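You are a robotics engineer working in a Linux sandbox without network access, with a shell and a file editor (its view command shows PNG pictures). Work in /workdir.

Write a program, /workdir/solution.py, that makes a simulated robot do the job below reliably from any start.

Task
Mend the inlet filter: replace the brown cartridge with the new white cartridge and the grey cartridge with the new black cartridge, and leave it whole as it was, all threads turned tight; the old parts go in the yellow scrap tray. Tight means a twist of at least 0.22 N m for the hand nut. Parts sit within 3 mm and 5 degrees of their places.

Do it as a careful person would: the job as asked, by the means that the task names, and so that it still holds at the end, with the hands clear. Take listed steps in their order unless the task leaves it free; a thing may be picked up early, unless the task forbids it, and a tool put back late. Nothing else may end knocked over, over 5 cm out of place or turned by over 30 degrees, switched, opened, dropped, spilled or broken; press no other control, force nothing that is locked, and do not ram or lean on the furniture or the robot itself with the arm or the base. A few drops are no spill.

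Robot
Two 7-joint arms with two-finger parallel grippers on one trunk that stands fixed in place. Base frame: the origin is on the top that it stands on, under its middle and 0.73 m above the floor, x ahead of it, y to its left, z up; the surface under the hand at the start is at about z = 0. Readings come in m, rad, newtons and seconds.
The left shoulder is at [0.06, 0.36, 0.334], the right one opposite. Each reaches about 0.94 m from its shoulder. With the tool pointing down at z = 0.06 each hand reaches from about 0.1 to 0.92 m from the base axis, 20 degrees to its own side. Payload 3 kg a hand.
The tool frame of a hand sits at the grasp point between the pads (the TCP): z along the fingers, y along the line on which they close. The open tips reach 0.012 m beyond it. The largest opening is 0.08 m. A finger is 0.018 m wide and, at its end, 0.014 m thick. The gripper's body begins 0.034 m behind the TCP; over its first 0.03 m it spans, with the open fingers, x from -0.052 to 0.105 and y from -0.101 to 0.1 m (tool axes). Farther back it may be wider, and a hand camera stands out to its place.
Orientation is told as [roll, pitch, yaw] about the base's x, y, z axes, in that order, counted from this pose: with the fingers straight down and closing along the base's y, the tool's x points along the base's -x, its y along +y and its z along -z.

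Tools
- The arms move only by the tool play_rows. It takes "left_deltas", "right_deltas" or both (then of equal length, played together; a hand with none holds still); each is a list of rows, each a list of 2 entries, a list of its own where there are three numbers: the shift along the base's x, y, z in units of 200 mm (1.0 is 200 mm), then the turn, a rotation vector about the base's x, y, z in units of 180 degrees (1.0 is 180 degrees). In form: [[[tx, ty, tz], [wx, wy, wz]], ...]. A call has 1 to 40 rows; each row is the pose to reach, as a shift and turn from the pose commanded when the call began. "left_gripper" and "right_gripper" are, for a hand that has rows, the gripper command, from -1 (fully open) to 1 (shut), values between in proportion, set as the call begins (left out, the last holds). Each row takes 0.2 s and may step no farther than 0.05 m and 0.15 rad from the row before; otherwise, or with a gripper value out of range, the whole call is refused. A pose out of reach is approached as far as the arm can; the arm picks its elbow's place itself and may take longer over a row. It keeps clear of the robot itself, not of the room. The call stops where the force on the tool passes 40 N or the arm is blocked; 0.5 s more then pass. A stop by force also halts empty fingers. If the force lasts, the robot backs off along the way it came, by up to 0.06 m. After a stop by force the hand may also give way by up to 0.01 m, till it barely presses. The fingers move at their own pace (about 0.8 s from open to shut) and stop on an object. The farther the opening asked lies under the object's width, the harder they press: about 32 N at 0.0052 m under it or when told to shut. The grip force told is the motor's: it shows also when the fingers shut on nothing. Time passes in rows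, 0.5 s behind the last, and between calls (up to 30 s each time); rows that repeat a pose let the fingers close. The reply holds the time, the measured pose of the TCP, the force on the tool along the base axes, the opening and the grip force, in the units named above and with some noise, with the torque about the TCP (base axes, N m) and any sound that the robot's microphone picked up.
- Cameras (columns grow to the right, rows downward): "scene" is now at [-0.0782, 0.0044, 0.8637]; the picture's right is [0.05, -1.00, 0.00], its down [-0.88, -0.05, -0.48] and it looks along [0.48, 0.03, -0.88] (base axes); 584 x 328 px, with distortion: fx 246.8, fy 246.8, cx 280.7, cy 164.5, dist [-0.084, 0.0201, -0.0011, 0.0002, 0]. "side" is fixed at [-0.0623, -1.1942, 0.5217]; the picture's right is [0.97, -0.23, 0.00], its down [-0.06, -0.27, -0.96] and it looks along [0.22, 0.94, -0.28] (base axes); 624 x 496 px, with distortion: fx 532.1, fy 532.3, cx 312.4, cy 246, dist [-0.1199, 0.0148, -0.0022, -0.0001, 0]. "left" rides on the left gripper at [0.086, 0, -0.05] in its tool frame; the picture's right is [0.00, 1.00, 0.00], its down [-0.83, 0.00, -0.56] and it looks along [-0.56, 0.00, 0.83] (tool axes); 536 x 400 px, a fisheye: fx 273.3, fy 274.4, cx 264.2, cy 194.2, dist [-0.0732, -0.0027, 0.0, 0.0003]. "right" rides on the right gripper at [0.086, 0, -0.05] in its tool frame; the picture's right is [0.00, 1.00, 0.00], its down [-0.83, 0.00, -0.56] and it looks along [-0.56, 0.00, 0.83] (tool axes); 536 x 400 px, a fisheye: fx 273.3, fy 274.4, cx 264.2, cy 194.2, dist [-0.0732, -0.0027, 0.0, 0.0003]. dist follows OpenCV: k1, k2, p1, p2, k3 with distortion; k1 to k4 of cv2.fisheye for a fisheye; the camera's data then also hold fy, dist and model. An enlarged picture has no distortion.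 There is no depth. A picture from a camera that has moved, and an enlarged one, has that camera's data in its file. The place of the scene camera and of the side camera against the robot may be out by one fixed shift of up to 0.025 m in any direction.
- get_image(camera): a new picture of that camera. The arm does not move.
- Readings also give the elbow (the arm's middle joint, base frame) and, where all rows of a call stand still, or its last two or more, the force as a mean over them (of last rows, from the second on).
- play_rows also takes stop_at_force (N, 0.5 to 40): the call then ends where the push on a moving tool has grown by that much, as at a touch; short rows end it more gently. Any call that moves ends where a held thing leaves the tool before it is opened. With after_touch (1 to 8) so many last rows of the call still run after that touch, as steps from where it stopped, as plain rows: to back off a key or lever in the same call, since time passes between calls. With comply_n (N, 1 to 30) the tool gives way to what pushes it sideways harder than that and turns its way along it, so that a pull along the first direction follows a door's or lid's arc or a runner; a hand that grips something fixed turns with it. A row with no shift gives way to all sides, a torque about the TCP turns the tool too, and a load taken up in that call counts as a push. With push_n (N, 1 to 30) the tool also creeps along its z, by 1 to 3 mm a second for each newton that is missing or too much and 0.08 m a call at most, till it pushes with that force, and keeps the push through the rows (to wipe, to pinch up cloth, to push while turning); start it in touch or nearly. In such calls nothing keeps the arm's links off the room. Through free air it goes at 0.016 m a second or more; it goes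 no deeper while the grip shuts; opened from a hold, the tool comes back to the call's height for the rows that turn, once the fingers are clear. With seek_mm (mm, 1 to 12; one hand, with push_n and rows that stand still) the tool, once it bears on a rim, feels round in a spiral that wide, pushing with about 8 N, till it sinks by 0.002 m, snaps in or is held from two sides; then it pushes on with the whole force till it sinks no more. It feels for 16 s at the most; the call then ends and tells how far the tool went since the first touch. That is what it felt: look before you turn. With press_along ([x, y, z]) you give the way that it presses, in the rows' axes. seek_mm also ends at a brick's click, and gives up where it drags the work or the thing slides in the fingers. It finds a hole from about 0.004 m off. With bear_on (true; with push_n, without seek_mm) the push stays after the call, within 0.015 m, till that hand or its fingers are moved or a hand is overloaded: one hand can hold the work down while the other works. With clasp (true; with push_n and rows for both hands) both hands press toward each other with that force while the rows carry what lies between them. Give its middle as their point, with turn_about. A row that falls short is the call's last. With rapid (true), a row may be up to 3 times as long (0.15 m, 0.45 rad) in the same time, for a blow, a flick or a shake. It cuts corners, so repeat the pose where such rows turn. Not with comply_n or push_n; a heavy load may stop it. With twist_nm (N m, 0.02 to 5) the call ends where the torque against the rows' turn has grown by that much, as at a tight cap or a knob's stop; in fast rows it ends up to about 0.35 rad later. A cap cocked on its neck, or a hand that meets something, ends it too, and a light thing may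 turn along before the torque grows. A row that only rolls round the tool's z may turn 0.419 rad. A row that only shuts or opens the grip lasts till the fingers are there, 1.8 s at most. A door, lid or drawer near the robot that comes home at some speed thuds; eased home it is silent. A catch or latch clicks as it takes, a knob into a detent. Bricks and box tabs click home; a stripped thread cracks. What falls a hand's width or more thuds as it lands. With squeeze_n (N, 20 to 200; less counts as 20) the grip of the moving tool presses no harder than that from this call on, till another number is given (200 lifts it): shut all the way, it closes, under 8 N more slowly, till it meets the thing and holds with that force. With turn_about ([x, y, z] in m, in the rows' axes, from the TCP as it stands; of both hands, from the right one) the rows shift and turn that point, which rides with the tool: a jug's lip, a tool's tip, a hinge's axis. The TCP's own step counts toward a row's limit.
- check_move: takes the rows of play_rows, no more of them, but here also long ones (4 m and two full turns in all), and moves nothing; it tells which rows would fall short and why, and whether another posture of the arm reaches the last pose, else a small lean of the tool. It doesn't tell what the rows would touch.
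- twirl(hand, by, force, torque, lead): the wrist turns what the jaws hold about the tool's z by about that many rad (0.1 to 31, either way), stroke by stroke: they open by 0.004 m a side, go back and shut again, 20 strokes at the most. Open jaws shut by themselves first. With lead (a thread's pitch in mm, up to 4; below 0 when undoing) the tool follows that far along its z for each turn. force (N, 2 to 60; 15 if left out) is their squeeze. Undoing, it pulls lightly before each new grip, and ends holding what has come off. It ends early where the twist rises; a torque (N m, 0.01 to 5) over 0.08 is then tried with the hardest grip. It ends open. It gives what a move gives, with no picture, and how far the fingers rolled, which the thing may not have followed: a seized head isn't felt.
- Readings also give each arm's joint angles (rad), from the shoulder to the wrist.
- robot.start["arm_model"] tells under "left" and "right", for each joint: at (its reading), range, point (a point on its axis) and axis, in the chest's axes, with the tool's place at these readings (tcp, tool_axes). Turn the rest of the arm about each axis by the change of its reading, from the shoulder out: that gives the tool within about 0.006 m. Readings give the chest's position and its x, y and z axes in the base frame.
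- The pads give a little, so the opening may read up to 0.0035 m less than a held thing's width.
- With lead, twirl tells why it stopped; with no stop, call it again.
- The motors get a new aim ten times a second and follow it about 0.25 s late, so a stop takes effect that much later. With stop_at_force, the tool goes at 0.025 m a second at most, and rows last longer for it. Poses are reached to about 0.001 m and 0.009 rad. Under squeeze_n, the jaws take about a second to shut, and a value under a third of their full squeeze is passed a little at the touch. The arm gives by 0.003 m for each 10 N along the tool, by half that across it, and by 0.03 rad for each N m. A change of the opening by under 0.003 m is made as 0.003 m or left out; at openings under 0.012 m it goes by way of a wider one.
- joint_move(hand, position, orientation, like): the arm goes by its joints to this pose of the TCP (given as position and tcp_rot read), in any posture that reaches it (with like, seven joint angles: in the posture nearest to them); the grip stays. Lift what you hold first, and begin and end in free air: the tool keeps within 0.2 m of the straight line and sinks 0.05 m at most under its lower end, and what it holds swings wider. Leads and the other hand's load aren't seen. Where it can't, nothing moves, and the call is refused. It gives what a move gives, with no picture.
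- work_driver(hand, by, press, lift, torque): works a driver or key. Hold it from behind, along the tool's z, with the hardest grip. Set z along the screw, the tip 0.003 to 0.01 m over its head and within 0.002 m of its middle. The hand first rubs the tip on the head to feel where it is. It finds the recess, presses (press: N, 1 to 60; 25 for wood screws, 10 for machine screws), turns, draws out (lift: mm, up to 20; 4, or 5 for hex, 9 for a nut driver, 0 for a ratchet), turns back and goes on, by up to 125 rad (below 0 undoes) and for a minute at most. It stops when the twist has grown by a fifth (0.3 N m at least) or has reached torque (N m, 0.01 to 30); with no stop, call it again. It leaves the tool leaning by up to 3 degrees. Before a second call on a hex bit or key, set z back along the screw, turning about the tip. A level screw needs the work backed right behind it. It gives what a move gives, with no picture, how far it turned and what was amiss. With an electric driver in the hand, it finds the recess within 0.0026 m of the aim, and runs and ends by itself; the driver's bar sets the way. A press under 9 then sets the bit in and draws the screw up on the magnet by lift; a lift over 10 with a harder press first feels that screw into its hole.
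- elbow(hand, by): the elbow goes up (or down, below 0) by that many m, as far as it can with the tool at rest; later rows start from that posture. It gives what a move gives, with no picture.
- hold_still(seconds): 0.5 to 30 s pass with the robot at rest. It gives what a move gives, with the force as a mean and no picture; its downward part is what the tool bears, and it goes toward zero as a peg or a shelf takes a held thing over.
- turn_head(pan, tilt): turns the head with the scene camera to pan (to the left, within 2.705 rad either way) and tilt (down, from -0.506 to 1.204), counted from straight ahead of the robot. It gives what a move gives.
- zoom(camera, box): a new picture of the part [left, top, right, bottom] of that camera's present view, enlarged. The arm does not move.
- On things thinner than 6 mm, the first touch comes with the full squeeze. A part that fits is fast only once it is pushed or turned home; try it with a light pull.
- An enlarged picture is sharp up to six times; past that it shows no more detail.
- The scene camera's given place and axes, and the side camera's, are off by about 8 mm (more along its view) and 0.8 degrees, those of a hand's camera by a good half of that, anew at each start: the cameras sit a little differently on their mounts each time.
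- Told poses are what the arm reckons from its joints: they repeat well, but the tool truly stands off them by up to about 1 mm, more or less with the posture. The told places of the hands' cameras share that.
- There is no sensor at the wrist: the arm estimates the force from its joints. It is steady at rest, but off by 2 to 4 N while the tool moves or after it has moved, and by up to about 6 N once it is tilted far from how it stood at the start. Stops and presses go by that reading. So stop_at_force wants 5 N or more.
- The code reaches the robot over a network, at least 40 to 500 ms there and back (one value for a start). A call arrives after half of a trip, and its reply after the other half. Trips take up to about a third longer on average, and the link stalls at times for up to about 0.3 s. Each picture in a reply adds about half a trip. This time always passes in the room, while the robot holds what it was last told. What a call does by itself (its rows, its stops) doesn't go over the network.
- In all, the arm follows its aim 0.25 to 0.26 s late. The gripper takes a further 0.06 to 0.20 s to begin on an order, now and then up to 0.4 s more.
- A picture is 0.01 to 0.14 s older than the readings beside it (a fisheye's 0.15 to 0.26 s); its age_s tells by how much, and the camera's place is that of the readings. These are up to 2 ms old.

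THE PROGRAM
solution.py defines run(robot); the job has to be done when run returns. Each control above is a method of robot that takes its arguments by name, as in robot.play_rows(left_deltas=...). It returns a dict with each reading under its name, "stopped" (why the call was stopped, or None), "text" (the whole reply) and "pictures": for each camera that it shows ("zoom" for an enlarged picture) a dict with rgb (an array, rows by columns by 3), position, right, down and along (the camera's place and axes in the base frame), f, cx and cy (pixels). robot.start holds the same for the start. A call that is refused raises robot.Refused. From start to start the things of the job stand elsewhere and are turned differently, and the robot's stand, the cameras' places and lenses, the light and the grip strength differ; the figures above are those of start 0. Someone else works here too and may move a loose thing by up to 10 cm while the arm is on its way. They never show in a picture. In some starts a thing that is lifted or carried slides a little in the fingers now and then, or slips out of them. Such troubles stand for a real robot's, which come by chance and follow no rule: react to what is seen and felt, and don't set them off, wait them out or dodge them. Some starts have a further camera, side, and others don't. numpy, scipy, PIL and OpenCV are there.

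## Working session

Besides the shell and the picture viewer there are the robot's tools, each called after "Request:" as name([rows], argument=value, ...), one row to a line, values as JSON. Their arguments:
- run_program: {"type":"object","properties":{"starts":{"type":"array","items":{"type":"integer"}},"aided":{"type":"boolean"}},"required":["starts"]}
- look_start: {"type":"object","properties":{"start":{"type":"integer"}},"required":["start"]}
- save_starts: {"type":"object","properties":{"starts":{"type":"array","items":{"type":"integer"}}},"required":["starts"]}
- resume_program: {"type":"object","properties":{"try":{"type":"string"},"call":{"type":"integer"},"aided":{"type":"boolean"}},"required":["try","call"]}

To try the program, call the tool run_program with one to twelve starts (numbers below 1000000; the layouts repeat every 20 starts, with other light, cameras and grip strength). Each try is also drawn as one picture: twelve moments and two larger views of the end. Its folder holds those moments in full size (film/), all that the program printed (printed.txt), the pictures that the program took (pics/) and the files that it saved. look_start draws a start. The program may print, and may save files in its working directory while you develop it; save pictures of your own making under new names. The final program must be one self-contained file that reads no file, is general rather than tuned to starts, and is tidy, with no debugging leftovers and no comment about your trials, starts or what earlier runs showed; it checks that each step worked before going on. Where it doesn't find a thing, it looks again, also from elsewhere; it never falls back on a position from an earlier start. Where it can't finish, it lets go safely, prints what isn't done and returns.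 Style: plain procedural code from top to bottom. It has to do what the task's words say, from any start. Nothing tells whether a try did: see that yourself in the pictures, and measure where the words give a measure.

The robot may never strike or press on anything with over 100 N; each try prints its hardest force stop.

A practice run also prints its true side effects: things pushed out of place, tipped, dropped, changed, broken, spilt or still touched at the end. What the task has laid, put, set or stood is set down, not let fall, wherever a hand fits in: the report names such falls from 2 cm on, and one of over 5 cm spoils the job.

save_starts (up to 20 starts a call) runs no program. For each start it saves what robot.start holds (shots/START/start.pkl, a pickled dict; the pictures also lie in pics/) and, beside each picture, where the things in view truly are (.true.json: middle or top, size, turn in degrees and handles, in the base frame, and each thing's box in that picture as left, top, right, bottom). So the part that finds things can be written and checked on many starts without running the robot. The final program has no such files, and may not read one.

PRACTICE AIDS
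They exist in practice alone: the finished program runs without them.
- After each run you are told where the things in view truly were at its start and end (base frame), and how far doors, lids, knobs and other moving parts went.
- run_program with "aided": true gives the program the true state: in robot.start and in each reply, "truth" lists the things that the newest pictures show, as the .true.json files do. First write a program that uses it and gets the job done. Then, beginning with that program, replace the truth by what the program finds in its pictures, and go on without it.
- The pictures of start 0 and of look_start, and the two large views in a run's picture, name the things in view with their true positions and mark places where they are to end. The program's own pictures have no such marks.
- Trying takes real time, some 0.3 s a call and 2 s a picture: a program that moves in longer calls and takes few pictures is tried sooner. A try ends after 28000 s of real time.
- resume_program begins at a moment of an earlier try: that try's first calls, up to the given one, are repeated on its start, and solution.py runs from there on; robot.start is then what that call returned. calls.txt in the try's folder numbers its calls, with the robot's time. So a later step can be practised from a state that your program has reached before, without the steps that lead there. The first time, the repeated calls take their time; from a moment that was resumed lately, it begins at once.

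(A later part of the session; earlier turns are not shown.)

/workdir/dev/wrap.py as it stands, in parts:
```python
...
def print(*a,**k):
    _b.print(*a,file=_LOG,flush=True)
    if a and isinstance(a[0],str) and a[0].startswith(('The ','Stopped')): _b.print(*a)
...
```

```bash
cd /workdir && sed -n 800,1200p core.py; cat dev/wrap.py; cat mk.sh; ls runs
```

```text
    """For each grip still to come, the poses that would do: their merits and the hand's low points."""
    choices = [[(0.02, (at_height(job.rod, PARTS[WHITE].seat), job.rod_heading, LEAN))]]
    for other, top in job.loose.items():
        if other not in (name, GREY, BROWN):
            posts = obstacles(job, without=[name, other] + (job.stack if other in (WHITE, BLACK) else []))
            choices.append(ranked_poses(job, grip_point(other, top), [lean_for(other)], wide_for(other), posts)
                           or ranked_poses(job, grip_point(other, top), [0], wide_for(other), posts))
    if BROWN in job.stack:
        choices += [tray_poses(job, BROWN, 0.002, side, obstacles(job, without=[name] + job.stack)) for side in (1, -1)]
    return [(np.array([merit for merit, _ in ranked[:12]]), np.array([hand_points(pose, 0.07)[::2] for _, pose in ranked[:12]]))
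            for ranked in choices if ranked]


def free_spots(job, name, then_leaning=False):
    """Ranked poses to set the held part down on the board, out of the way of the work still to come."""
    part, board = PARTS[name], job.board
    posts, work = obstacles(job, without=[name]), work_to_come(job, name)
    tray_axes = np.array([direction(job.tray.angle), direction(job.tray.angle + 90)])
    spots = []
    for ahead in np.linspace(-1, 1, 9) * (board.size[0] / 2 - 0.04):
        for aside in np.linspace(-1, 1, 25) * (board.size[1] / 2 - 0.045):
            top = at_height(board.centre + ahead * direction(board.angle) + aside * direction(board.angle + 90), BOARD_TOP + part.height)
            room = gap_to_posts(at_height(top, BOARD_TOP), posts) - part.radius
            if room > 0.012 and np.any(np.abs(tray_axes @ (top - job.tray.centre)) > TRAY_SIZE / 2):
                post = np.array([(*top[:2], part.radius, top[2])])
                loss = sum(merits.max() - np.minimum(merits, gaps_to_posts(points, post).min(1)).max() for merits, points in work)
                spots.append((0.3 * min(room, 0.03) - loss - 0.01 * np.linalg.norm((top - job.rod)[:2]), top))
    found = []
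    for worth, top in sorted(spots, key=lambda spot: -spot[0]):
        if len(found) >= 3 and worth + 0.015 < found[0][0]:
            break
        ranked = ranked_poses(job, top - job.depth * UP, [job.grip_lean], wide_for(name), posts)
        later = ranked_poses(job, grip_point(name, top), [LEAN], wide_for(name), posts) if then_leaning else ranked
        if ranked and later:
            found = sorted(found + [(worth + min(ranked[0][0], later[0][0]), ranked[0][1])], key=lambda entry: -entry[0])
    return found


def set_down(job, then_leaning=False):
    """Set the held part on a free place of the board and see that it stays there."""
    name = job.held
    pose = first_reachable(job, free_spots(job, name, then_leaning), 0.04)
    if pose is None:
        raise Stuck("there is no free place on the board for the %s" % name)
    print("   park", name, np.round(pose[0], 3), pose[1:])
    travel(job, shifted(pose, 0.025 * UP))
    if job.grip_lean:
        in_hand(job)
    left = feel_to(job, pose[0][2] + 0.0005)
    if left > 0.012:
        feel_to(job, pose[0][2] + 0.04, 20)
        raise Slipped("something is in the way on the board")
    job.loose[name] = at_height(pose[0], BOARD_TOP + PARTS[name].height)
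    release(job)
    move(job, shifted(pose, 0.045 * UP))


def pick_up(job, name):
    """Take a loose part; one that the leaning hand cannot get at is first moved with the upright hand."""
    for _ in range(4):
        set_opening(job, 0.08)
        top = locate(job, name)
        posts = obstacles(job, without=[name])
        pose = first_reachable(job, ranked_poses(job, grip_point(name, top), [lean_for(name)], wide_for(name), posts), 0.04)
        direct = pose is not None
        if not direct:
            leans = [LEAN, 35, 20] if name == NUT else [0, 15, 30]
            pose = first_reachable(job, ranked_poses(job, grip_point(name, top), leans, wide_for(name), posts), 0.04)
        if pose is None:
            raise Stuck("there is no room for the hand at the %s" % name)
        print("   pick", name, np.round(pose[0], 4), pose[1:])
        travel(job, shifted(pose, 0.04 * UP))
        set_opening(job, wide_for(name))
        view = look(job)
        if pose[2] == LEAN and name != NUT:
            again = measure_top(view, name, top, 0.006)
            if again is None:
                continue
            job.loose[name] = again
            pose = (grip_point(name, again), pose[1], pose[2])
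            move(job, shifted(pose, 0.03 * UP))
        elif colour_share(view, name, top) < 0.6:
            continue
        if feel_to(job, pose[0][2], 10) > 0.002:
            raise Slipped("the hand met something on its way down")
        grip(job, name, top[2] - measured(job)[0][2])
        del job.loose[name]
        move(job, shifted(pose, 0.03 * UP))
        if direct:
            return
        set_down(job, then_leaning=name != NUT)
    raise Slipped("it keeps moving")


def take_off(job, name):
    """Lift the top part off the rod."""
    part = PARTS[name]
    set_opening(job, wide_for(name))
    if not look_at_rod(job, name):
        raise Slipped("it is not on its seat")
    pose = (grip_point(name, at_height(job.rod, part.seat)), job.rod_heading, LEAN)
    move(job, raised_to(pose, job.pose[0][2]))
    if feel_to(job, pose[0][2], 10) > 0.002:
        raise Slipped("the hand met something on its way down")
    grip(job, name, part.seat - measured(job)[0][2])
    job.stack.remove(name)
    if feel_to(job, ROD_TOP + part.height - job.depth + 0.012, 15) > 0.004:
        raise Slipped("it did not come off the rod")


def put_on(job, name):
    """Thread the held part on the rod and lower it to its seat."""
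    part = PARTS[name]
    above = (at_height(job.rod, ROD_TOP + part.height - job.depth + 0.012), job.rod_heading, LEAN)
    offset = in_hand(job) if name == SLEEVE else None
    travel(job, above)
    offset = in_hand(job) if offset is None else offset
    aim = job.rod - Rotation.from_euler("z", job.rod_heading, degrees=True).apply(offset)
    z = above[0][2] - 0.005
    for nudge in [np.zeros(3)] * 2 + list(circle(np.zeros(3), 0.0007, 4)):
        move(job, (at_height(aim + nudge, z), job.rod_heading, LEAN))
        left = feel_to(job, part.seat - job.depth + 0.0005)
        print("   left", round(left * 1000, 1), job.now["left_force"])
        if left < 0.002:
            break
        z = job.pose[0][2] + 0.004
    else:
        feel_to(job, above[0][2], 20)
        raise Slipped("it does not go on the rod")
    release(job)
    job.stack.append(name)
    move(job, raised_to(job.pose, 0.175))
    if not look_at_rod(job, name):
        raise Slipped("it is not on its seat")


def scrap(job, name):
    """Lay the held part in the tray, beside what is there."""
    part = PARTS[name]
    ranked = [entry for side in (1, -1) for entry in tray_poses(job, name, job.depth, side, obstacles(job))]
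    pose = first_reachable(job, sorted(ranked, key=lambda entry: -entry[0]), 0.04)
    if pose is None:
        raise Stuck("there is no room for the hand at the tray")
    print("   scrap", name, np.round(pose[0], 3), pose[1:], job.tray)
    travel(job, shifted(pose, 0.04 * UP))
    view = look(job)
    if feel_to(job, pose[0][2], 10) > 0.012:
        raise Slipped("something is in the way at the tray")
    release(job, 0.008)
    job.loose[name] = at_height(pose[0], TRAY_FLOOR + part.height)
    move(job, shifted(pose, 0.06 * UP))
    look(job)


def nut_pose(job, z):
    return (at_height(job.rod, z), 10 * round(bearing(job.rod) / 10), 0)


def twirl(job, **options):
    take_reading(job, job.robot.twirl(hand="left", **options))
    x, wrist = job.aim[1][:, 0], bearing(job.pose[0]) + np.degrees(job.now["left_joint angles"][6])
    job.pose = (job.pose[0], wrist + (np.degrees(np.arctan2(x[1], x[0])) - wrist + 180) % 360 - 180, 0)
    job.opening = job.now["left_grip_width"]
    print("   twirl", job.now["stopped"], job.now.get("fingers rolled"), np.round(job.pose[0] * 1000, 1), job.pose[1:], job.opening, job.now["left_force"], job.now["left_wrist_torque"])
    return job.now["stopped"] or ""


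def undo_nut(job):
    part = PARTS[NUT]
    set_opening(job, wide_for(NUT))
    pose = nut_pose(job, part.seat - part.depth)
    travel(job, shifted(pose, 0.03 * UP))
    if feel_to(job, pose[0][2], 10) > 0.002:
        raise Slipped("the hand met something on its way down")
    for _ in range(5):
        if "come off" in twirl(job, by=-31, lead=-PITCH_MM, force=25, torque=1.0):
            break
    else:
        raise Stuck("the nut does not come off")
    job.held, job.depth, job.grip_lean = NUT, part.depth, 0
    job.stack.remove(NUT)
    move(job, shifted(job.pose, 0.02 * UP))


def do_up_nut(job):
    part = PARTS[NUT]
    pose = nut_pose(job, ROD_TOP + part.height - job.depth + 0.004)
    travel(job, shifted(pose, 0.01 * UP))
    look(job)
    move(job, pose)
    for _ in range(4):
        play(job, between(job.pose, shifted(job.pose, -0.004 * UP), np.arange(1, 6) / 5), stop_at_force=6)
        print("   nut down", np.round(measured(job)[0] * 1000, 1), round((measured(job)[0][2] + job.depth - part.height) * 1000, 1), job.now["left_force"], job.now["stopped"])
        if job.now["stopped"]:
            break
    job.held = None
    for _ in range(4):
        if twirl(job, by=31, lead=PITCH_MM, force=25, torque=RUN_DOWN_TORQUE):
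            break
    twirl(job, by=1.5, lead=PITCH_MM, force=25, torque=TIGHT_TORQUE)
    job.stack.append(NUT)
    move(job, shifted(job.pose, 0.04 * UP))


def recover(job, name):
    """After a mishap: empty the hand safely, get it clear and see whether the part is on the rod."""
    if job.held and still_held(job):
        set_down(job)
    job.held = None
    set_opening(job, wide_for(name))
    move(job, raised_to(job.pose, max(job.pose[0][2], 0.2)))
    on_rod = look_at_rod(job, name)
    if on_rod and name not in job.stack:
        job.stack.append(name)
    if not on_rod and name in job.stack:
        job.stack.remove(name)


def transfer(job, name, goal):
    """Bring one part to its goal (the board, the tray or the rod), trying again after a mishap."""
    for _ in range(6):
        try:
            if name in job.stack:
                if goal == "rod":
                    return
                undo_nut(job) if name == NUT else take_off(job, name)
            else:
                pick_up(job, name)
            if goal == "board":
                set_down(job)
            elif goal == "tray":
                scrap(job, name)
            else:
                do_up_nut(job) if name == NUT else put_on(job, name)
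            return
        except Slipped as mishap:
            print("The %s: %s. Trying again." % (name, mishap))
            recover(job, name)
    raise Stuck("the %s could not be brought to the %s" % (name, goal))


def run(robot):
    job = SimpleNamespace(robot=robot, now=robot.start, mount=np.zeros(6), grey=None, board=None, leaflet=None, rod=None,
                          tray=None, loose={}, stack=[BROWN, GREY, STRAINER, ORANGE, SLEEVE, LID, NUT],
                          held=None, opening=0.08, depth=0.0, grip_lean=0, rod_heading=100)
    job.aim = measured(job)
    job.pose = (job.aim[0], 180 + np.degrees(job.now["left_tcp_rot"][2]), 0)
    steps = ([(name, "board") for name in (NUT, LID, SLEEVE, ORANGE, STRAINER)] + [(GREY, "tray"), (BROWN, "tray")]
             + [(name, "rod") for name in (WHITE, BLACK, STRAINER, ORANGE, SLEEVE, LID, NUT)])
    try:
        stow_right_arm(job)
        find_filter(job)
        calibrate(job)
        find_supplies(job)
        print("   bench", job.board, job.leaflet, job.rod, job.tray)
        choose_rod_heading(job)
        print("   heading", job.rod_heading)
        while steps:
            print("STEP", *steps[0], job.now["time"])
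            transfer(job, *steps[0])
            steps.pop(0)
        survey(job)
        print("The filter is mended.")
    except (Stuck, Slipped, robot.Refused) as trouble:
        print("Stopped: %s. Not done: %s." % (trouble, "; ".join("%s to the %s" % step for step in steps[:1])))


# ---- development wrapper: logs calls and the truth
import pickle as _pk, sys as _sys, time as _tm, builtins as _b, traceback as _tb
_LOG=open('log.txt','w')
def print(*a,**k):
    _b.print(*a,file=_LOG,flush=True)
    if a and isinstance(a[0],str) and a[0].startswith(('The ','Stopped')): _b.print(*a)
class _Spy:
    def __init__(s,r): s.r=r; s.start=r.start; s.Refused=r.Refused; s.n=0; s.T={}; s.job=None
    def __getattr__(s,name):
        def f(**k):
            fr=_sys._getframe(1); names=[]; g=fr
            while g and len(names)<5: names.append(g.f_code.co_name); g=g.f_back
            s.job=job=fr.f_locals.get('job',s.job)
            out=getattr(s.r,name)(**k); s.n+=1
            if out.get('stopped') and name!='twirl': print('      #%d stop in %s: %s'%(s.n,'<'.join(names),out['stopped'][:110]),out.get('time'),out.get('left_position'),out.get('left_force'),out.get('left_grip_width'))
            if name=='check_move' and 'short' in out['text']: print('      #%d'%s.n,out['text'][:200])
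            snd=[l for l in out['text'].split('\n') if 'sound' in l or 'hear' in l]
            if snd: print('      #%d'%s.n,snd)
            if name in('get_image','zoom'):
                st={a:b for a,b in vars(job).items() if a not in('robot',)}; st['now']={a:b for a,b in st['now'].items() if a not in('pictures','truth')}
                _pk.dump(dict(state=st,by=names,truth=out.get('truth'),pic=list(out['pictures'].values())[0]),open('s%03d.pkl'%s.n,'wb'))
                print('      #%d picture by %s'%(s.n,names[1]))
                for t in out.get('truth') or []:
                    if t['name'] in PARTS or t['name'] in('yellow scrap tray','filter head','filter leaflet'):
                        c=np.array(t['centre']); o=s.T.get(t['name']); v=np.r_[c*1000,t.get('tilt',0)]
                        if t['name']==job.held:
                            p=np.array(job.now['left_position'])
                            print('        true held',np.round(((c-p)*1000)@Rotation.from_euler('z',job.pose[1],degrees=True).as_matrix(),1),'tilt',t.get('tilt'))
                        elif o is not None and np.abs(o-v).max()>1.5: print('        true',t['name'],v.round(),'was',o.round())
                        s.T[t['name']]=v
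            return out
        return f
_run=run
def run(robot):
    t=_tm.process_time()
    try: _run(_Spy(robot))
    except Exception:
        print(_tb.format_exc()); _b.print('CRASH',_tb.format_exc()[-200:])
    print('cpu',_tm.process_time()-t)
cd /workdir; cat core.py dev/wrap.py > solution.py; python3 -m py_compile solution.py
002_start0
003_start0
004_start0
005_start0
006_start0
007_start1
007_start13
007_start16
007_start17
007_start18
007_start2
007_start3
007_start5
007_start6
007_start9
008_start0
009_start1
009_start2
009_start3
010_start1
010_start2
011_start1
011_start2
012_start1
012_start2
013_start0
014_start1
014_start2
015_start1
016_start1
017_start2
019_start3
020_start0
020_start10
020_start4
020_start5
020_start6
020_start7
020_start8
020_start9
```

```bash
cd /workdir && cut -c1-230 runs/020_start4/log.txt | grep -v "picture by" | tail -60; echo ======; cut -c1-230 runs/020_start7/log.txt | grep -v "picture by" | tail -50
```

```text
   calibrated [ -2.45   2.72  -3.46  -5.37   1.07   0.97 322.37  24.7   27.24]
   spot white cartridge [0.393 0.238 0.034] 0.98
   spot black cartridge [0.295 0.246 0.034] 0.75
   bench namespace(centre=array([0.32197769, 0.02715573, 0.012     ]), angle=0.20759250223636627, size=array([0.27357068, 0.71065479])) (np.float64(0.16878533935546877), np.float64(-0.23499999999999943), np.float64(0.2950000000000
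   heading 110
STEP hand nut board 41.0
   twirl None -14.312 [321.7  24.8 161.3] (np.float64(230.076511294434), 0) 0.0507 [-0.8, 0.3, -1.1] [0.05, -0.13, -0.07]
   twirl None -12.566 [322.   25.2 163.6] (np.float64(230.30569441248628), 0) 0.0507 [-0.1, -1.0, -2.2] [0.11, -0.05, -0.02]
   twirl it has come off its thread and is still held -12.566 [321.5  24.8 171.1] (np.float64(229.96191973540778), 0) 0.0325 [-0.5, 0.2, -1.4] [-0.03, -0.04, -0.01]
   park hand nut [ 0.25  -0.077  0.028] (100, 0)
STEP filter lid board 257.5
        true hand nut [250. -77.  23.   0.] was [322.  25. 153.   0.]
   rod filter lid [322.4  24.2 155. ] 5.27 0.97 top [0.1 0.2] 27.09 0.88 1.0
   grip filter lid 269.9 [0.323, 0.0243, 0.143] 0.0533 37.1
   park filter lid [ 0.226 -0.206  0.031] (180, np.float64(50.0))
        true held [ 1.1 -0.5 -9.5] tilt 1
   in hand filter lid [1.11 0.44] -0.91 0.58 0.053 36.7
STEP clear sleeve board 284.5
        true filter lid [ 226. -206.   21.    0.] was [ 225. -206.   46.    1.]
   rod clear sleeve [322.3  24.  155. ] 5.1 0.83 top [-0.1  0.5] 27.45 0.78 0.0
   grip clear sleeve 297.3 [0.3224, 0.024, 0.1252] 0.053 37.4
   park clear sleeve [0.248 0.311 0.097] (170, np.float64(50.0))
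        true held [  2.1   0.4 -39.7] tilt 0
   in hand clear sleeve [1.35 0.03] 0.12 0.85 0.0533 37.4
STEP orange cartridge board 314.4
        true clear sleeve [247. 311.  57.   0.] was [246. 311.  82.   0.]
   rod orange cartridge [322.3  24.1 155. ] 5.06 0.82 top [0.8 0.4] 22.35 0.75 1.0
   grip orange cartridge 327.0 [0.3228, 0.0243, 0.1204] 0.0432 37.0
   park orange cartridge [0.225 0.156 0.029] (90, np.float64(50.0))
        true held [ 2.   0.  -6.5] tilt 0
   in hand orange cartridge [ 1.22 -0.24] -0.02 0.82 0.0432 36.9
      #69 stop in play<feel_to<set_down<transfer<run: stopped in row 4 (left hand): the force on the tool changed by as much as was asked; the commanded pose now li 337.9 [0.2251, 0.156, 0.0423] [-1.0, 2.1, 0.9] 0.0432
The orange cartridge: something is in the way on the board. Trying again.
   park orange cartridge [0.225 0.156 0.029] (90, np.float64(50.0))
        true held [ 1.5  0.  -6.7] tilt 1
   in hand orange cartridge [ 0.99 -0.26] -0.13 0.85 0.0432 37.4
      #74 stop in play<feel_to<set_down<recover<transfer: stopped in row 3 (left hand): the force on the tool changed by as much as was asked; the commanded pose now li 344.3 [0.2249, 0.1557, 0.0491] [-1.0, -1.7, -1.3] 0.0432
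Stopped: something is in the way on the board. Not done: orange cartridge to the board.
cpu 7.164897557
======
STEP strainer disc board 354.2
        true orange cartridge [ 178. -207.   22.    0.] was [ 179. -207.   47.    1.]
   rod strainer disc [271.5  24.4 155. ] 4.89 0.88 top [0.1 0.1] 22.82 0.79 0.88
   grip strainer disc 369.4 [0.2716, 0.0244, 0.105] 0.0428 31.9
   park strainer disc [0.341 0.337 0.027] (110, np.float64(50.0))
        true held [  1.   -0.2 -10.8] tilt 1
   in hand strainer disc [0.98 1.14] -0.73 0.72 0.0428 32.3
      #82 stop in play<feel_to<set_down<transfer<run: stopped in row 8 (left hand): the force on the tool changed by as much as was asked; the commanded pose now li 383.4 [0.3412, 0.3366, 0.0291] [0.2, -4.7, 2.5] 0.0428
STEP grey cartridge tray 386.5
        true strainer disc [341. 337.  19.   0.] was [341. 338.  41.   1.]
   rod grey cartridge [271.1  24.1 155. ] 4.91 0.87 top [0.4 1.8] 23.01 0.7 1.0
   grip grey cartridge 402.0 [0.2713, 0.0244, 0.0869] 0.0434 31.7
   scrap grey cartridge [ 0.342 -0.162  0.041] (220, 36) namespace(centre=array([ 0.34243428, -0.19596383,  0.016     ]), angle=np.float64(91.21879115942627))
        true held [-1.5  0.2 -7.2] tilt 14
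        true grey cartridge [ 341. -161.   27.    0.] was [ 343. -161.   73.   14.]
STEP brown cartridge tray 422.8
   rod brown cartridge [271.5  24.5 155. ] 4.89 0.72 top [ 0.  -0.4] 22.83 0.94 0.9
   grip brown cartridge 442.2 [0.2713, 0.0251, 0.0671] 0.0431 31.9
   scrap brown cartridge [ 0.343 -0.23   0.041] (60, 42) namespace(centre=array([ 0.34243428, -0.19596383,  0.016     ]), angle=np.float64(91.21879115942627))
        true held [-2.9  0.4 -9.4] tilt 8
        true brown cartridge [ 342. -233.   27.    0.] was [ 341. -232.   71.    8.]
STEP white cartridge rod 462.0
   pick white cartridge [0.3978 0.0858 0.033 ] (170, 0)
   grip white cartridge 487.6 [0.3978, 0.086, 0.0331] 0.044 31.9
   park white cartridge [0.367 0.157 0.033] (150, np.float64(0.0))
        true white cartridge [368. 157.  23.   0.] was [398.  86.  23.   0.]
        true filter lid [229. 216.  21.   0.] was [294. 207.  21.   0.]
   pick white cartridge [0.3676 0.1566 0.033 ] (50, 50)
      #133 stop in play<move<travel<pick_up<transfer: stopped in row 15 (left hand): the arm was blocked (hand on something outside); the commanded pose is now the  512.9 [0.3678, 0.1568, 0.0773] [-0.4, -1.1, -0.6] 0.08
The white cartridge: stopped in row 15 (left hand): the arm was blocked (hand on something outside); the commanded pose is now the measured one. Trying again.
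   rod white cartridge [271.2  23.8 155. ] 4.71 0.87 top [-0.2 -2.2] 24.32 0.43 0.0
   pick white cartridge [0.3674 0.1567 0.033 ] (50, 50)
      #142 stop in play<move<travel<pick_up<transfer: stopped in row 15 (left hand): the arm was blocked (hand on something outside); the commanded pose is now the  531.9 [0.3685, 0.1563, 0.0769] [1.2, -1.4, -1.0] 0.08
The white cartridge: stopped in row 15 (left hand): the arm was blocked (hand on something outside); the commanded pose is now the measured one. Trying again.
   rod white cartridge [271.1  23.7 155. ] 4.72 0.87 top [-2.2 -0.5] 24.19 0.33 0.0
   pick white cartridge [0.3675 0.1568 0.033 ] (50, 50)
      #151 stop in play<move<travel<pick_up<transfer: stopped in row 15 (left hand): the arm was blocked; the commanded pose is now the measured one 550.8 [0.3678, 0.1568, 0.0778] [0.4, -1.4, 0.2] 0.08
The white cartridge: stopped in row 15 (left hand): the arm was blocked; the commanded pose is now the measured one. Trying again.
   rod white cartridge [271.1  24.1 155. ] 4.64 0.86 top [-1.  3.] 23.83 0.41 0.0
   pick white cartridge [0.3675 0.1568 0.033 ] (50, 50)
      #160 stop in play<move<travel<pick_up<transfer: stopped in row 15 (left hand): the arm was blocked; the commanded pose is now the measured one 569.8 [0.3685, 0.1562, 0.0778] [-0.4, -1.4, -1.3] 0.08
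The white cartridge: stopped in row 15 (left hand): the arm was blocked; the commanded pose is now the measured one. Trying again.
   rod white cartridge [271.3  23.7 155. ] 4.78 0.84 top [-1.1 -1.9] 24.29 0.42 0.0
   pick white cartridge [0.3675 0.1568 0.033 ] (50, 50)
      #169 stop in play<move<travel<pick_up<transfer: stopped in row 15 (left hand): the arm was blocked; the commanded pose is now the measured one 589.0 [0.3696, 0.156, 0.0774] [-0.5, -2.9, 0.0] 0.08
The white cartridge: stopped in row 15 (left hand): the arm was blocked; the commanded pose is now the measured one. Trying again.
      #170 stop in set_opening<recover<transfer<run<run: stopped in row 2 (left hand): the arm was blocked; the commanded pose is now the measured one 591.1 [0.3697, 0.156, 0.0775] [0.2, -0.6, -1.8] 0.0611
      #171 stop in play<move<recover<transfer<run: stopped in row 1 (left hand): the arm was blocked; the commanded pose is now the measured one 592.0 [0.3696, 0.1561, 0.0774] [0.1, -2.0, 0.0] 0.0611
Stopped: stopped in row 1 (left hand): the arm was blocked; the commanded pose is now the measured one. Not done: white cartridge to the rod.
cpu 10.361540409
```

```bash
cd /workdir && cut -c1-200 runs/019_start3/log.txt | grep -v "picture by"; ls runs/019_start3 | head -20; cat runs/019_start3/printed.txt | head -30
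```

```text
   calibrated [-1.2000e+00  2.2000e-01  3.8100e+00  1.4600e+00 -1.1400e+00 -2.7900e+00
  2.7231e+02 -2.5420e+01  2.7400e+01]
   spot white cartridge [0.347 0.226 0.034] 0.96
   spot black cartridge [0.387 0.033 0.034] 0.82
   bench namespace(centre=array([ 0.27239093, -0.02398001,  0.012     ]), angle=-0.173614501953125, size=array([0.27491388, 0.71275427])) (np.float64(0.17145693969726566), np.float64(-0.45), np.float6
   heading 110
STEP hand nut board 44.4
   twirl None -14.137 [272.  -24.9 160.6] (np.float64(210.5959462599859), 0) 0.0515 [-0.3, 1.2, -0.7] [-0.06, 0.01, -0.12]
   twirl None -12.566 [272.3 -24.6 162.6] (np.float64(210.93972093706446), 0) 0.0515 [-1.1, 0.6, 1.2] [0.05, -0.1, -0.09]
   twirl it has come off its thread and is still held -12.566 [271.5 -24.4 169.8] (np.float64(210.9970167165775), 0) 0.0335 [-1.2, 2.0, -1.4] [-0.12, -0.15, -0.16]
   park hand nut [ 0.199 -0.128  0.028] (100, 0)
STEP filter lid board 265.5
        true hand nut [ 199. -128.   23.    0.] was [272. -25. 153.   0.]
   rod filter lid [272.2 -25.1 155. ] 5.25 0.77 top [ 0.4 -0.6] 27.22 0.88 1.0
   grip filter lid 279.1 [0.2727, -0.025, 0.1431] 0.0533 34.7
   park filter lid [0.2   0.132 0.031] (150, np.float64(50.0))
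        true held [-0.3 -0.2 -9.8] tilt 3
   in hand filter lid [-0.48  0.59] -1.02 0.81 0.053 34.5
STEP clear sleeve board 293.4
        true filter lid [200. 132.  21.   0.] was [200. 132.  46.   3.]
   rod clear sleeve [272.1 -25.4 155. ] 5.09 0.75 top [-0.3  0.2] 27.58 0.68 0.14
   grip clear sleeve 306.6 [0.2722, -0.0253, 0.1252] 0.053 34.1
   park clear sleeve [0.249 0.236 0.097] (150, np.float64(50.0))
        true held [  1.   -0.2 -39.9] tilt 0
   in hand clear sleeve [ 0.72 -0.89] 1.66 0.65 0.0533 35.8
STEP orange cartridge board 324.5
        true clear sleeve [248. 236.  57.   0.] was [248. 236.  82.   0.]
   rod orange cartridge [271.9 -25.4 155. ] 4.96 0.55 top [ 0.1 -0.4] 22.44 0.79 1.0
   grip orange cartridge 338.1 [0.2724, -0.0255, 0.1203] 0.0434 35.2
   park orange cartridge [0.297 0.158 0.029] (120, np.float64(50.0))
        true held [ 0.6  0.4 -7.5] tilt 0
   in hand orange cartridge [-0.02  0.17] 0.22 0.78 0.0434 34.9
STEP strainer disc board 353.9
        true orange cartridge [298. 158.  22.   0.] was [297. 158.  47.   0.]
   rod strainer disc [271.  -25.3 155. ] 5.52 0.6 top [ 1.  -0.2] 22.47 0.96 0.97
   grip strainer disc 367.7 [0.2722, -0.0258, 0.105] 0.0431 32.5
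   park strainer disc [ 0.199 -0.205  0.027] (170, np.float64(50.0))
        true held [ 0.5 -0.  -8.8] tilt 0
   in hand strainer disc [0.56 0.51] 0.05 0.61 0.0431 32.0
STEP grey cartridge tray 385.0
        true strainer disc [ 198. -205.   19.    0.] was [ 198. -205.   43.    0.]
   rod grey cartridge [271.8 -25.3 155. ] 4.88 0.73 top [0.5 0.4] 22.58 0.68 0.96
   grip grey cartridge 400.8 [0.2717, -0.0253, 0.0871] 0.0434 33.1
   scrap grey cartridge [ 0.343 -0.214  0.041] (220, 36) namespace(centre=array([ 0.34278765, -0.24787584,  0.016     ]), angle=np.float64(90.22609025648887))
        true held [-1.2 -0.6 -8. ] tilt 14
        true grey cartridge [ 344. -214.   27.    0.] was [ 343. -213.   73.   14.]
STEP brown cartridge tray 421.4
   rod brown cartridge [271.8 -25.6 155. ] 4.45 0.51 top [0.2 0.4] 22.64 1.0 1.0
   grip brown cartridge 440.9 [0.2717, -0.0251, 0.0672] 0.0434 33.5
   scrap brown cartridge [ 0.343 -0.282  0.045] (50, 30) namespace(centre=array([ 0.34278765, -0.24787584,  0.016     ]), angle=np.float64(90.22609025648887))
        true held [-3.2  0.1 -9.5] tilt 20
        true brown cartridge [ 340. -285.   27.    0.] was [ 341. -284.   75.   20.]
STEP white cartridge rod 460.7
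   pick white cartridge [0.3468 0.2256 0.033 ] (180, 50)
   grip white cartridge 485.7 [0.3469, 0.2259, 0.0333] 0.0434 33.6
        true held [ -0.8   0.3 -10.5] tilt 0
   in hand white cartridge [-1.46  0.13] 0.04 0.69 0.0434 33.4
   left 0.0 [-0.4, 0.4, 2.0]
        true white cartridge [272. -25.  57.   0.] was [272. -26. 179.   0.]
   rod white cartridge [272.  -25.3 155. ] 5.05 0.99 top [ 0.1 -0.1] 22.82 0.98 0.92
STEP black cartridge rod 507.0
   pick black cartridge [0.3862 0.0333 0.031 ] (160, 0)
   grip black cartridge 532.1 [0.386, 0.0332, 0.031] 0.0443 34.2
   park black cartridge [0.371 0.235 0.031] (150, np.float64(0.0))
        true black cartridge [371. 235.  23.   0.] was [386.  34.  23.   0.]
   pick black cartridge [0.3707 0.2344 0.031 ] (180, 50)
   grip black cartridge 566.5 [0.3707, 0.2348, 0.0311] 0.044 31.2
        true held [ 0.6  0.6 -8.2] tilt 0
   in hand black cartridge [-0.43  0.67] 0.05 0.83 0.044 31.7
   left 0.0 [-0.4, 0.6, 0.2]
        true black cartridge [272. -24.  79.   0.] was [272. -25. 179.   0.]
   rod black cartridge [272.3 -25.5 155. ] 5.3 0.92 top [-0.3 -0.3] 23.82 0.95 0.99
STEP strainer disc rod 586.7
   pick strainer disc [ 0.1981 -0.2057  0.027 ] (170, 50)
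   grip strainer disc 604.5 [0.1981, -0.205, 0.027] 0.0431 34.7
        true held [-0.7  0.7 -8.5] tilt 0
   in hand strainer disc [-1.23  0.4 ] -0.01 0.69 0.0431 34.3
   left 0.0 [0.3, -0.1, 2.1]
        true strainer disc [273. -25.  97.   0.] was [272. -26. 174.   0.]
   rod strainer disc [272.1 -25.4 155. ] 5.11 0.63 top [ 0.  -0.3] 22.59 0.77 1.0
STEP orange cartridge rod 622.9
   pick orange cartridge [0.2975 0.1572 0.029 ] (120, 50)
   grip orange cartridge 639.6 [0.298, 0.157, 0.0289] 0.0434 35.3
        true held [ 0.2  0.  -6.9] tilt 0
   in hand orange cartridge [0.28 0.27] -0.05 0.76 0.0434 35.1
   left 0.0 [-0.1, -0.8, 2.5]
        true orange cartridge [272. -25. 113.   0.] was [272. -25. 178.   0.]
   rod orange cartridge [271.3 -25.2 155. ] 4.88 0.72 top [ 1.2 -0.5] 22.46 0.68 1.0
STEP clear sleeve rod 656.4
   pick clear sleeve [0.2484 0.235  0.097 ] (150, 50)
   grip clear sleeve 674.5 [0.2481, 0.2355, 0.0971] 0.0533 34.8
        true held [ -0.2  -0.1 -39.7] tilt 0
   in hand clear sleeve [-0.16 -1.58] 1.65 0.64 0.0533 34.7
      #219 stop in play<feel_to<put_on<transfer<run: stopped in row 17 (left hand): the force on the tool changed by as much as was asked; the commanded pose now l 687.4 [0.27, -0.0254, 0.1743] [1.1, 
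   left 48.7 [1.1, -0.1, 0.6]
   left 0.0 [1.8, 0.7, 2.9]
        true clear sleeve [272. -25.  85.   0.] was [248. 235.  87.   0.]
   rod clear sleeve [272.  -25.7 155. ] 4.97 0.61 top [-0.2  0.2] 27.63 0.78 0.18
STEP filter lid rod 697.1
   pick filter lid [0.1999 0.1312 0.031 ] (150, 50)
   grip filter lid 714.0 [0.1997, 0.1313, 0.0312] 0.053 34.1
        true held [ -0.1  -0.2 -10.4] tilt 0
   in hand filter lid [-0.26  0.57] -0.63 0.59 0.053 34.6
      #240 stop in play<feel_to<put_on<transfer<run: stopped in row 7 (left hand): the force on the tool changed by as much as was asked; the commanded pose now li 724.5 [0.2727, -0.0262, 0.1602] [0.7
   left 16.5 [0.7, -0.3, 5.0]
   left 0.0 [-0.9, 0.3, 5.5]
        true filter lid [273. -25. 133.   0.] was [272. -26. 177.   0.]
   rod filter lid [272.1 -25.2 155. ] 5.27 0.99 top [ 1.  -0.1] 27.26 0.8 1.0
STEP hand nut rod 733.2
   pick hand nut [ 0.1987 -0.1288  0.028 ] (100, 0)
   grip hand nut 751.2 [0.1987, -0.1287, 0.0275] 0.0332 34.3
        true held [ 0.6 -0.6 -4.2] tilt 0
   nut down [272.  -24.7 171.7] 156.2 [-2.4, 1.2, 1.0] None
   nut down [272.3 -24.9 166.6] 151.1 [-0.5, -0.1, -0.8] None
      #262 stop in play<do_up_nut<transfer<run<run: stopped in row 5 (left hand): the force on the tool changed by as much as was asked; the commanded pose now li 764.1 [0.2727, -0.025, 0.1665] [-0.9,
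   nut down [272.7 -25.  166.5] 151.0 [-0.9, 2.0, 1.4] stopped in row 5 (left hand): the force on the tool changed by as much as was asked; the commanded pose now lies on the row's line, as far along 
   twirl None 19.897 [271.7 -24.7 161.1] (np.float64(-120.46968508590749), 0) 0.0515 [-1.9, 1.2, 0.0] [-0.13, -0.16, -0.12]
   twirl None 15.708 [272.5 -24.1 157.2] (np.float64(-121.3864175581168), 0) 0.0515 [-2.2, 1.4, -0.1] [-0.09, -0.13, -0.19]
   twirl the twist at the wrist rose to the torque asked for 2.234 [272.7 -24.5 156.5] (np.float64(-34.01035380066628), 0) 0.0515 [-2.0, 2.0, 0.2] [-0.27, -0.05, -0.1]
   twirl the twist at the wrist rose to the torque asked for 0.017 [272.1 -24.4 156.1] (np.float64(-48.105115560884485), 0) 0.0505 [-2.3, 1.7, -0.4] [-0.23, -0.15, -0.26]
        true hand nut [272. -25. 153.   0.] was [272. -24. 181.   0.]
The filter is mended.
cpu 12.43454549
calls.txt
film
film.png
log.txt
pics
printed.txt
s005.pkl
s007.pkl
s009.pkl
s011.pkl
s013.pkl
s015.pkl
s017.pkl
s020.pkl
s035.pkl
s042.pkl
s048.pkl
s055.pkl
s061.pkl
s068.pkl
The filter is mended.
```

View /workdir/runs/019_start3/film.png

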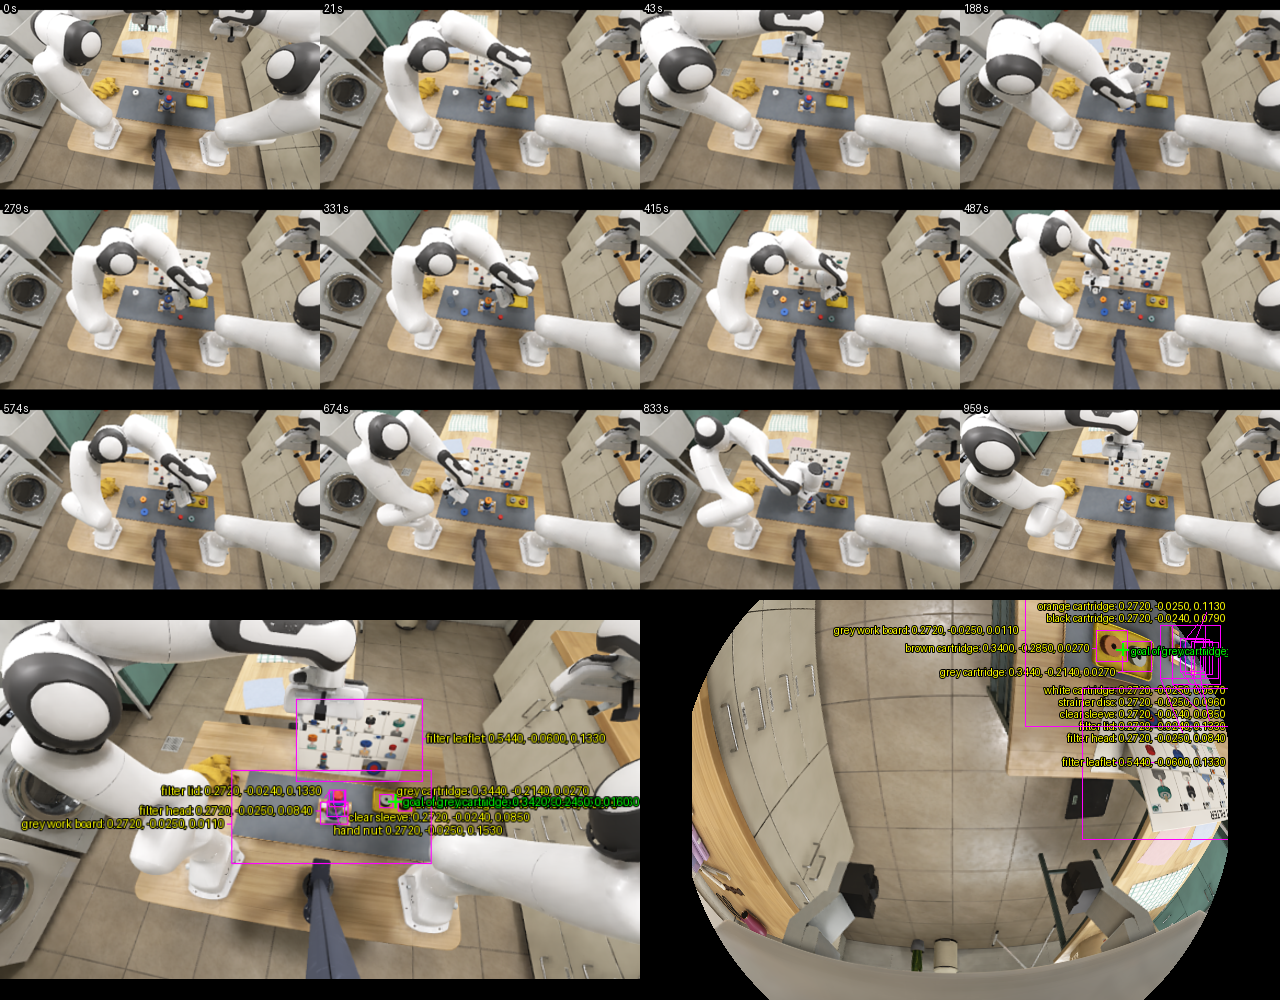

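```bash
cd /workdir && cat dev/t6.py; cat dev/pic.py; python3 - <<'E'
import json
d=json.load(open('shots/0/pics/000_scene.true.json'))
for t in (d if isinstance(d,list) else d.get('things',d)): print(t)
E
grep -n "The \|#.* stop" runs/020_start0/log.txt | cut -c1-260
```

```text
import sys,json,glob,time; sys.path.insert(0,'.')
from core import *
for k in map(int,sys.argv[1:]):
    T={}
    for f in glob.glob(f'shots/{k}/**/*.true.json',recursive=True):
        J=json.load(open(f)); J=J if isinstance(J,list) else J.get('things',J.get('truth'))
        for t in J: T[t['name']]=t
    F=np.array(T['hand nut']['centre'])*[1,1,0]; L=T['filter leaflet']
    job=SimpleNamespace(board=SimpleNamespace(centre=F+0.012*UP,angle=0,size=np.array([0.275,0.71])),rod=F+ROD_TOP*UP,
        leaflet=(L['centre'][0]-L['size'][1]/2-F[0]-0.004,L['centre'][1]-F[1]-0.24,L['centre'][1]-F[1]+0.24),
        tray=SimpleNamespace(centre=F+[0.07,-0.22,0.016],angle=90),loose={n:at_height(T[n]['centre'],0.034) for n in (WHITE,BLACK)},
        stack=[BROWN,GREY,STRAINER,ORANGE,SLEEVE,LID,NUT])
    choose_rod_heading(job); o='%2d h%d |'%(k,job.rod_heading); tm=0
    for n in (NUT,LID,SLEEVE,ORANGE,STRAINER):
        job.stack.remove(n); job.depth=PARTS[n].depth; job.grip_lean=lean_for(n)
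        t=time.time(); f=free_spots(job,n); tm=max(tm,time.time()-t)
        job.loose[n]=at_height(f[0][1][0],BOARD_TOP+PARTS[n].height); o+=' %d,%d/%d(%d)'%(*(f[0][1][0]-F)[:2]*100,f[0][1][1],f[0][0]*1000)
    o+=' |'
    for n in (GREY,BROWN):
        job.stack.remove(n); r=sorted([e for s in (1,-1) for e in tray_poses(job,n,PARTS[n].depth,s,obstacles(job))],key=lambda e:-e[0])
        job.loose[n]=at_height(r[0][1][0],0.038); o+=' %d/%d(%d)'%(*r[0][1][1:],r[0][0]*1000)
    o+=' |'
    for n in (WHITE,BLACK,STRAINER,ORANGE,SLEEVE,LID,NUT):
        r=ranked_poses(job,grip_point(n,job.loose[n]),[lean_for(n)],wide_for(n),obstacles(job,without=[n]))
        if r: o+=' %d(%d)'%(r[0][1][1],r[0][0]*1000)
        else:
            r=ranked_poses(job,grip_point(n,job.loose[n]),[0,15,30],wide_for(n),obstacles(job,without=[n])); o+=' UP%s'%(r and '%d/%d(%d)'%(*r[0][1][1:],r[0][0]*1000))
        del job.loose[n]; job.stack.append(n)
    print(o,'t%.1f'%tm,flush=True)
# python3 dev/pic.py out.png cols width run:call[:x0,y0,x1,y1] ...
import sys,pickle,glob,numpy as np,cv2
out,cols,w=sys.argv[1],int(sys.argv[2]),int(sys.argv[3])
ims=[]
for a in sys.argv[4:]:
    p=a.split(':'); d=glob.glob('runs/'+p[0])[0]
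    for n in p[1].split('+'):
        im=np.array(pickle.load(open('%s/s%03d.pkl'%(d,int(n)),'rb'))['pic']['rgb']).astype(np.uint8)[:,:,::-1]
        if len(p)>2:
            x0,y0,x1,y1=map(int,p[2].split(',')); im=im[y0:y1,x0:x1]
        if w: im=cv2.resize(im,(w,int(w*im.shape[0]/im.shape[1])),interpolation=cv2.INTER_CUBIC)
        im=np.ascontiguousarray(im); cv2.putText(im,p[0][-7:]+':'+n,(3,14),0,0.45,(0,255,255),1); ims.append(im)
H=max(i.shape[0] for i in ims); W=max(i.shape[1] for i in ims)
M=np.zeros((H*((len(ims)+cols-1)//cols),W*cols,3),np.uint8)
for k,i in enumerate(ims): M[k//cols*H:k//cols*H+i.shape[0],k%cols*W:k%cols*W+i.shape[1]]=i
cv2.imwrite(out,M)
{'name': 'white cartridge', 'centre': [0.449, -0.009, 0.023], 'size': [0.045, 0.045, 0.022], 'yaw': -8.0, 'tilt': 0, 'foot_top_z': [0.012, 0.034], 'box': [284, 145, 295, 157]}
{'name': 'black cartridge', 'centre': [0.403, 0.244, 0.023], 'size': [0.045, 0.045, 0.022], 'yaw': -107.0, 'tilt': 0, 'foot_top_z': [0.012, 0.034], 'box': [219, 153, 232, 165]}
{'name': 'strainer disc', 'centre': [0.322, -0.025, 0.097], 'size': [0.045, 0.045, 0.013], 'yaw': -90.0, 'tilt': 0, 'foot_top_z': [0.09, 0.103]}
{'name': 'orange cartridge', 'centre': [0.322, -0.025, 0.113], 'size': [0.045, 0.045, 0.02], 'yaw': -90.0, 'tilt': 0, 'foot_top_z': [0.103, 0.123]}
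{'name': 'clear sleeve', 'centre': [0.322, -0.025, 0.085], 'size': [0.055, 0.055, 0.09], 'yaw': -90.0, 'tilt': 0, 'foot_top_z': [0.04, 0.13], 'box': [286, 170, 302, 185]}
{'name': 'filter lid', 'centre': [0.322, -0.025, 0.133], 'size': [0.055, 0.055, 0.018], 'yaw': -90.0, 'tilt': 0, 'foot_top_z': [0.124, 0.142], 'box': [286, 159, 303, 175]}
{'name': 'hand nut', 'centre': [0.322, -0.025, 0.153], 'size': [0.034, 0.034, 0.022], 'yaw': -90.0, 'tilt': 0, 'foot_top_z': [0.142, 0.164], 'box': [290, 159, 300, 170]}
{'name': 'brown cartridge', 'centre': [0.322, -0.025, 0.057], 'size': [0.045, 0.045, 0.022], 'yaw': -90.0, 'tilt': 0, 'foot_top_z': [0.046, 0.068]}
{'name': 'grey cartridge', 'centre': [0.322, -0.025, 0.079], 'size': [0.045, 0.045, 0.022], 'yaw': -90.0, 'tilt': 0, 'foot_top_z': [0.068, 0.09]}
{'name': 'scrap tray', 'top': [0.392, -0.245, 0.016], 'size': [0.154, 0.094], 'yaw': -90.0}
{'name': 'filter leaflet', 'centre': [0.594, -0.015, 0.133], 'size': [0.42, 0.193, 0.265], 'yaw': -89.0, 'tilt': 0, 'foot_top_z': [0.0, 0.265], 'box': [235, 67, 355, 144]}
{'name': 'yellow scrap tray', 'centre': [0.392, -0.245, 0.023], 'size': [0.16, 0.1, 0.022], 'yaw': -90.0, 'tilt': 0, 'foot_top_z': [0.012, 0.034], 'box': [329, 153, 373, 179]}
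94:      #143 stop in play<feel_to<put_on<transfer<run: stopped in row 7 (left hand): the force on the tool changed by as much as was asked; the commanded pose now li 512.1 [0.3237, -0.0258, 0.1626] [-2.1, 0.0, 3.0] 0.0436
96:      #145 stop in play<feel_to<put_on<transfer<run: stopped in row 3 (left hand): the force on the tool changed by as much as was asked; the commanded pose now li 514.6 [0.3234, -0.0242, 0.1621] [-1.9, -1.1, 2.3] 0.0436
98:      #147 stop in play<feel_to<put_on<transfer<run: stopped in row 3 (left hand): the force on the tool changed by as much as was asked; the commanded pose now li 517.1 [0.3243, -0.0246, 0.1619] [-2.1, -0.5, 0.5] 0.0436
162:      #246 stop in play<feel_to<put_on<transfer<run: stopped in row 7 (left hand): the force on the tool changed by as much as was asked; the commanded pose now li 694.1 [0.3245, -0.0252, 0.1607] [-3.5, -0.8, 1.4] 0.0528
177:      #268 stop in play<do_up_nut<transfer<run<run: stopped in row 5 (left hand): the force on the tool changed by as much as was asked; the commanded pose now li 729.0 [0.3231, -0.0238, 0.1674] [-0.8, 0.2, 2.2] 0.0333
185:The filter is mended.
```

```bash
cd /workdir && grep -n -B6 -A14 "Trying again" runs/020_start5/log.txt | grep -v "picture by" | cut -c1-240 | head -90; echo; sed -n 20,30p runs/008_start0/calls.txt | cut -c1-300; cat runs/008_start0/printed.txt | tail -20 | cut -c1-400
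```

```text
124-      #193 stop in play<feel_to<put_on<transfer<run: stopped in row 4 (left hand): the force on the tool changed by as much as was asked; the commanded pose now li 666.4 [0.2719, -0.0243, 0.1113] [1.3, -0.3, 1.2] 0.0426
125-   left 5.3 [1.3, -0.3, 1.2]
126-      #195 stop in play<feel_to<put_on<transfer<run: stopped in row 4 (left hand): the force on the tool changed by as much as was asked; the commanded pose now li 669.6 [0.271, -0.0248, 0.1111] [1.4, -1.3, 1.8] 0.0426
127-   left 5.1 [1.4, -1.3, 1.8]
128-      #197 stop in play<feel_to<put_on<transfer<run: stopped in row 4 (left hand): the force on the tool changed by as much as was asked; the commanded pose now li 672.8 [0.2713, -0.0247, 0.1108] [0.8, 2.4, 1.6] 0.0426
129-   left 4.8 [0.8, 2.4, 1.6]
130:The strainer disc: it does not go on the rod. Trying again.
131-   park strainer disc [0.296 0.106 0.028] (230, np.float64(50.0))
133-        true held [ -1.9   0.4 -14.4] tilt 1
134-   in hand strainer disc [-0.5   1.13] -1.2 0.64 0.0426 32.1
135-      #202 stop in play<feel_to<set_down<recover<transfer: stopped in row 8 (left hand): the force on the tool changed by as much as was asked; the commanded pose now li 689.4 [0.2961, 0.1052, 0.0324] [2.1, 0.1, 0.9] 0.0426
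137-        true strainer disc [298. 107.  19.   0.] was [298. 106.  38.   1.]
138-   rod strainer disc [272.1 -26.4 155. ] 5.2 0.98 top [-0.8 -0.8] 22.51 0.91 0.0
140-   pick strainer disc [0.2977 0.1061 0.027 ] (230, 50)
142-   grip strainer disc 725.2 [0.2977, 0.1062, 0.0275] 0.0429 33.7
144-        true held [-0.8 -0.  -9.6] tilt 0
--
178-   pick filter lid [0.1987 0.1827 0.031 ] (130, 50)
180-   grip filter lid 844.8 [0.1976, 0.1836, 0.0309] 0.0541 32.7
181-      #279 stop in play<move<travel<put_on<transfer: stopped in row 14 (left hand): the held thing left the tool; the commanded pose is now the measured one 850.1 [0.2478, 0.0411, 0.1863] [-0.3, -0.5, 1.4] 0.0
182-      #279 ['heard: thud']
183:The filter lid: it left the fingers. Trying again.
185-        true filter lid [226.  98.  21.   0.] was [198. 184.  21.   0.]
186-   rod filter lid [272.3 -26.7 155. ] 5.12 0.67 top [ 2.5 -1. ] 27.68 0.4 0.04
188-   spot filter lid [0.225 0.098 0.03 ] 0.96
190-   pick filter lid [0.2251 0.0979 0.031 ] (210, 50)
192-   grip filter lid 885.6 [0.2257, 0.098, 0.031] 0.0538 32.8
194-        true held [ -0.7  -0.6 -10.2] tilt 0
195-   in hand filter lid [-0.87  0.48] -0.41 0.75 0.0538 32.8
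196-   left 0.0 [1.5, 0.1, 1.7]

20 40.9 s play_rows
21 105.8 s twirl
22 168.1 s twirl
23 229.9 s twirl
24 231.2 s play_rows
25 231.5 s check_move
26 234.8 s play_rows
27 236.2 s play_rows
28 237.5 s play_rows
29 243.2 s play_rows
30 243.3 s get_image
The hand nut: it left the fingers. Trying again.
Stopped: the hand nut was not found. Not done: hand nut to the board; filter lid to the board; clear sleeve to the board; orange cartridge to the board; strainer disc to the board; grey cartridge to the tray; brown cartridge to the tray; white cartridge to the rod; black cartridge to the rod; strainer disc to the rod; orange cartridge to the rod; clear sleeve to the rod; filter lid to the rod; han
```

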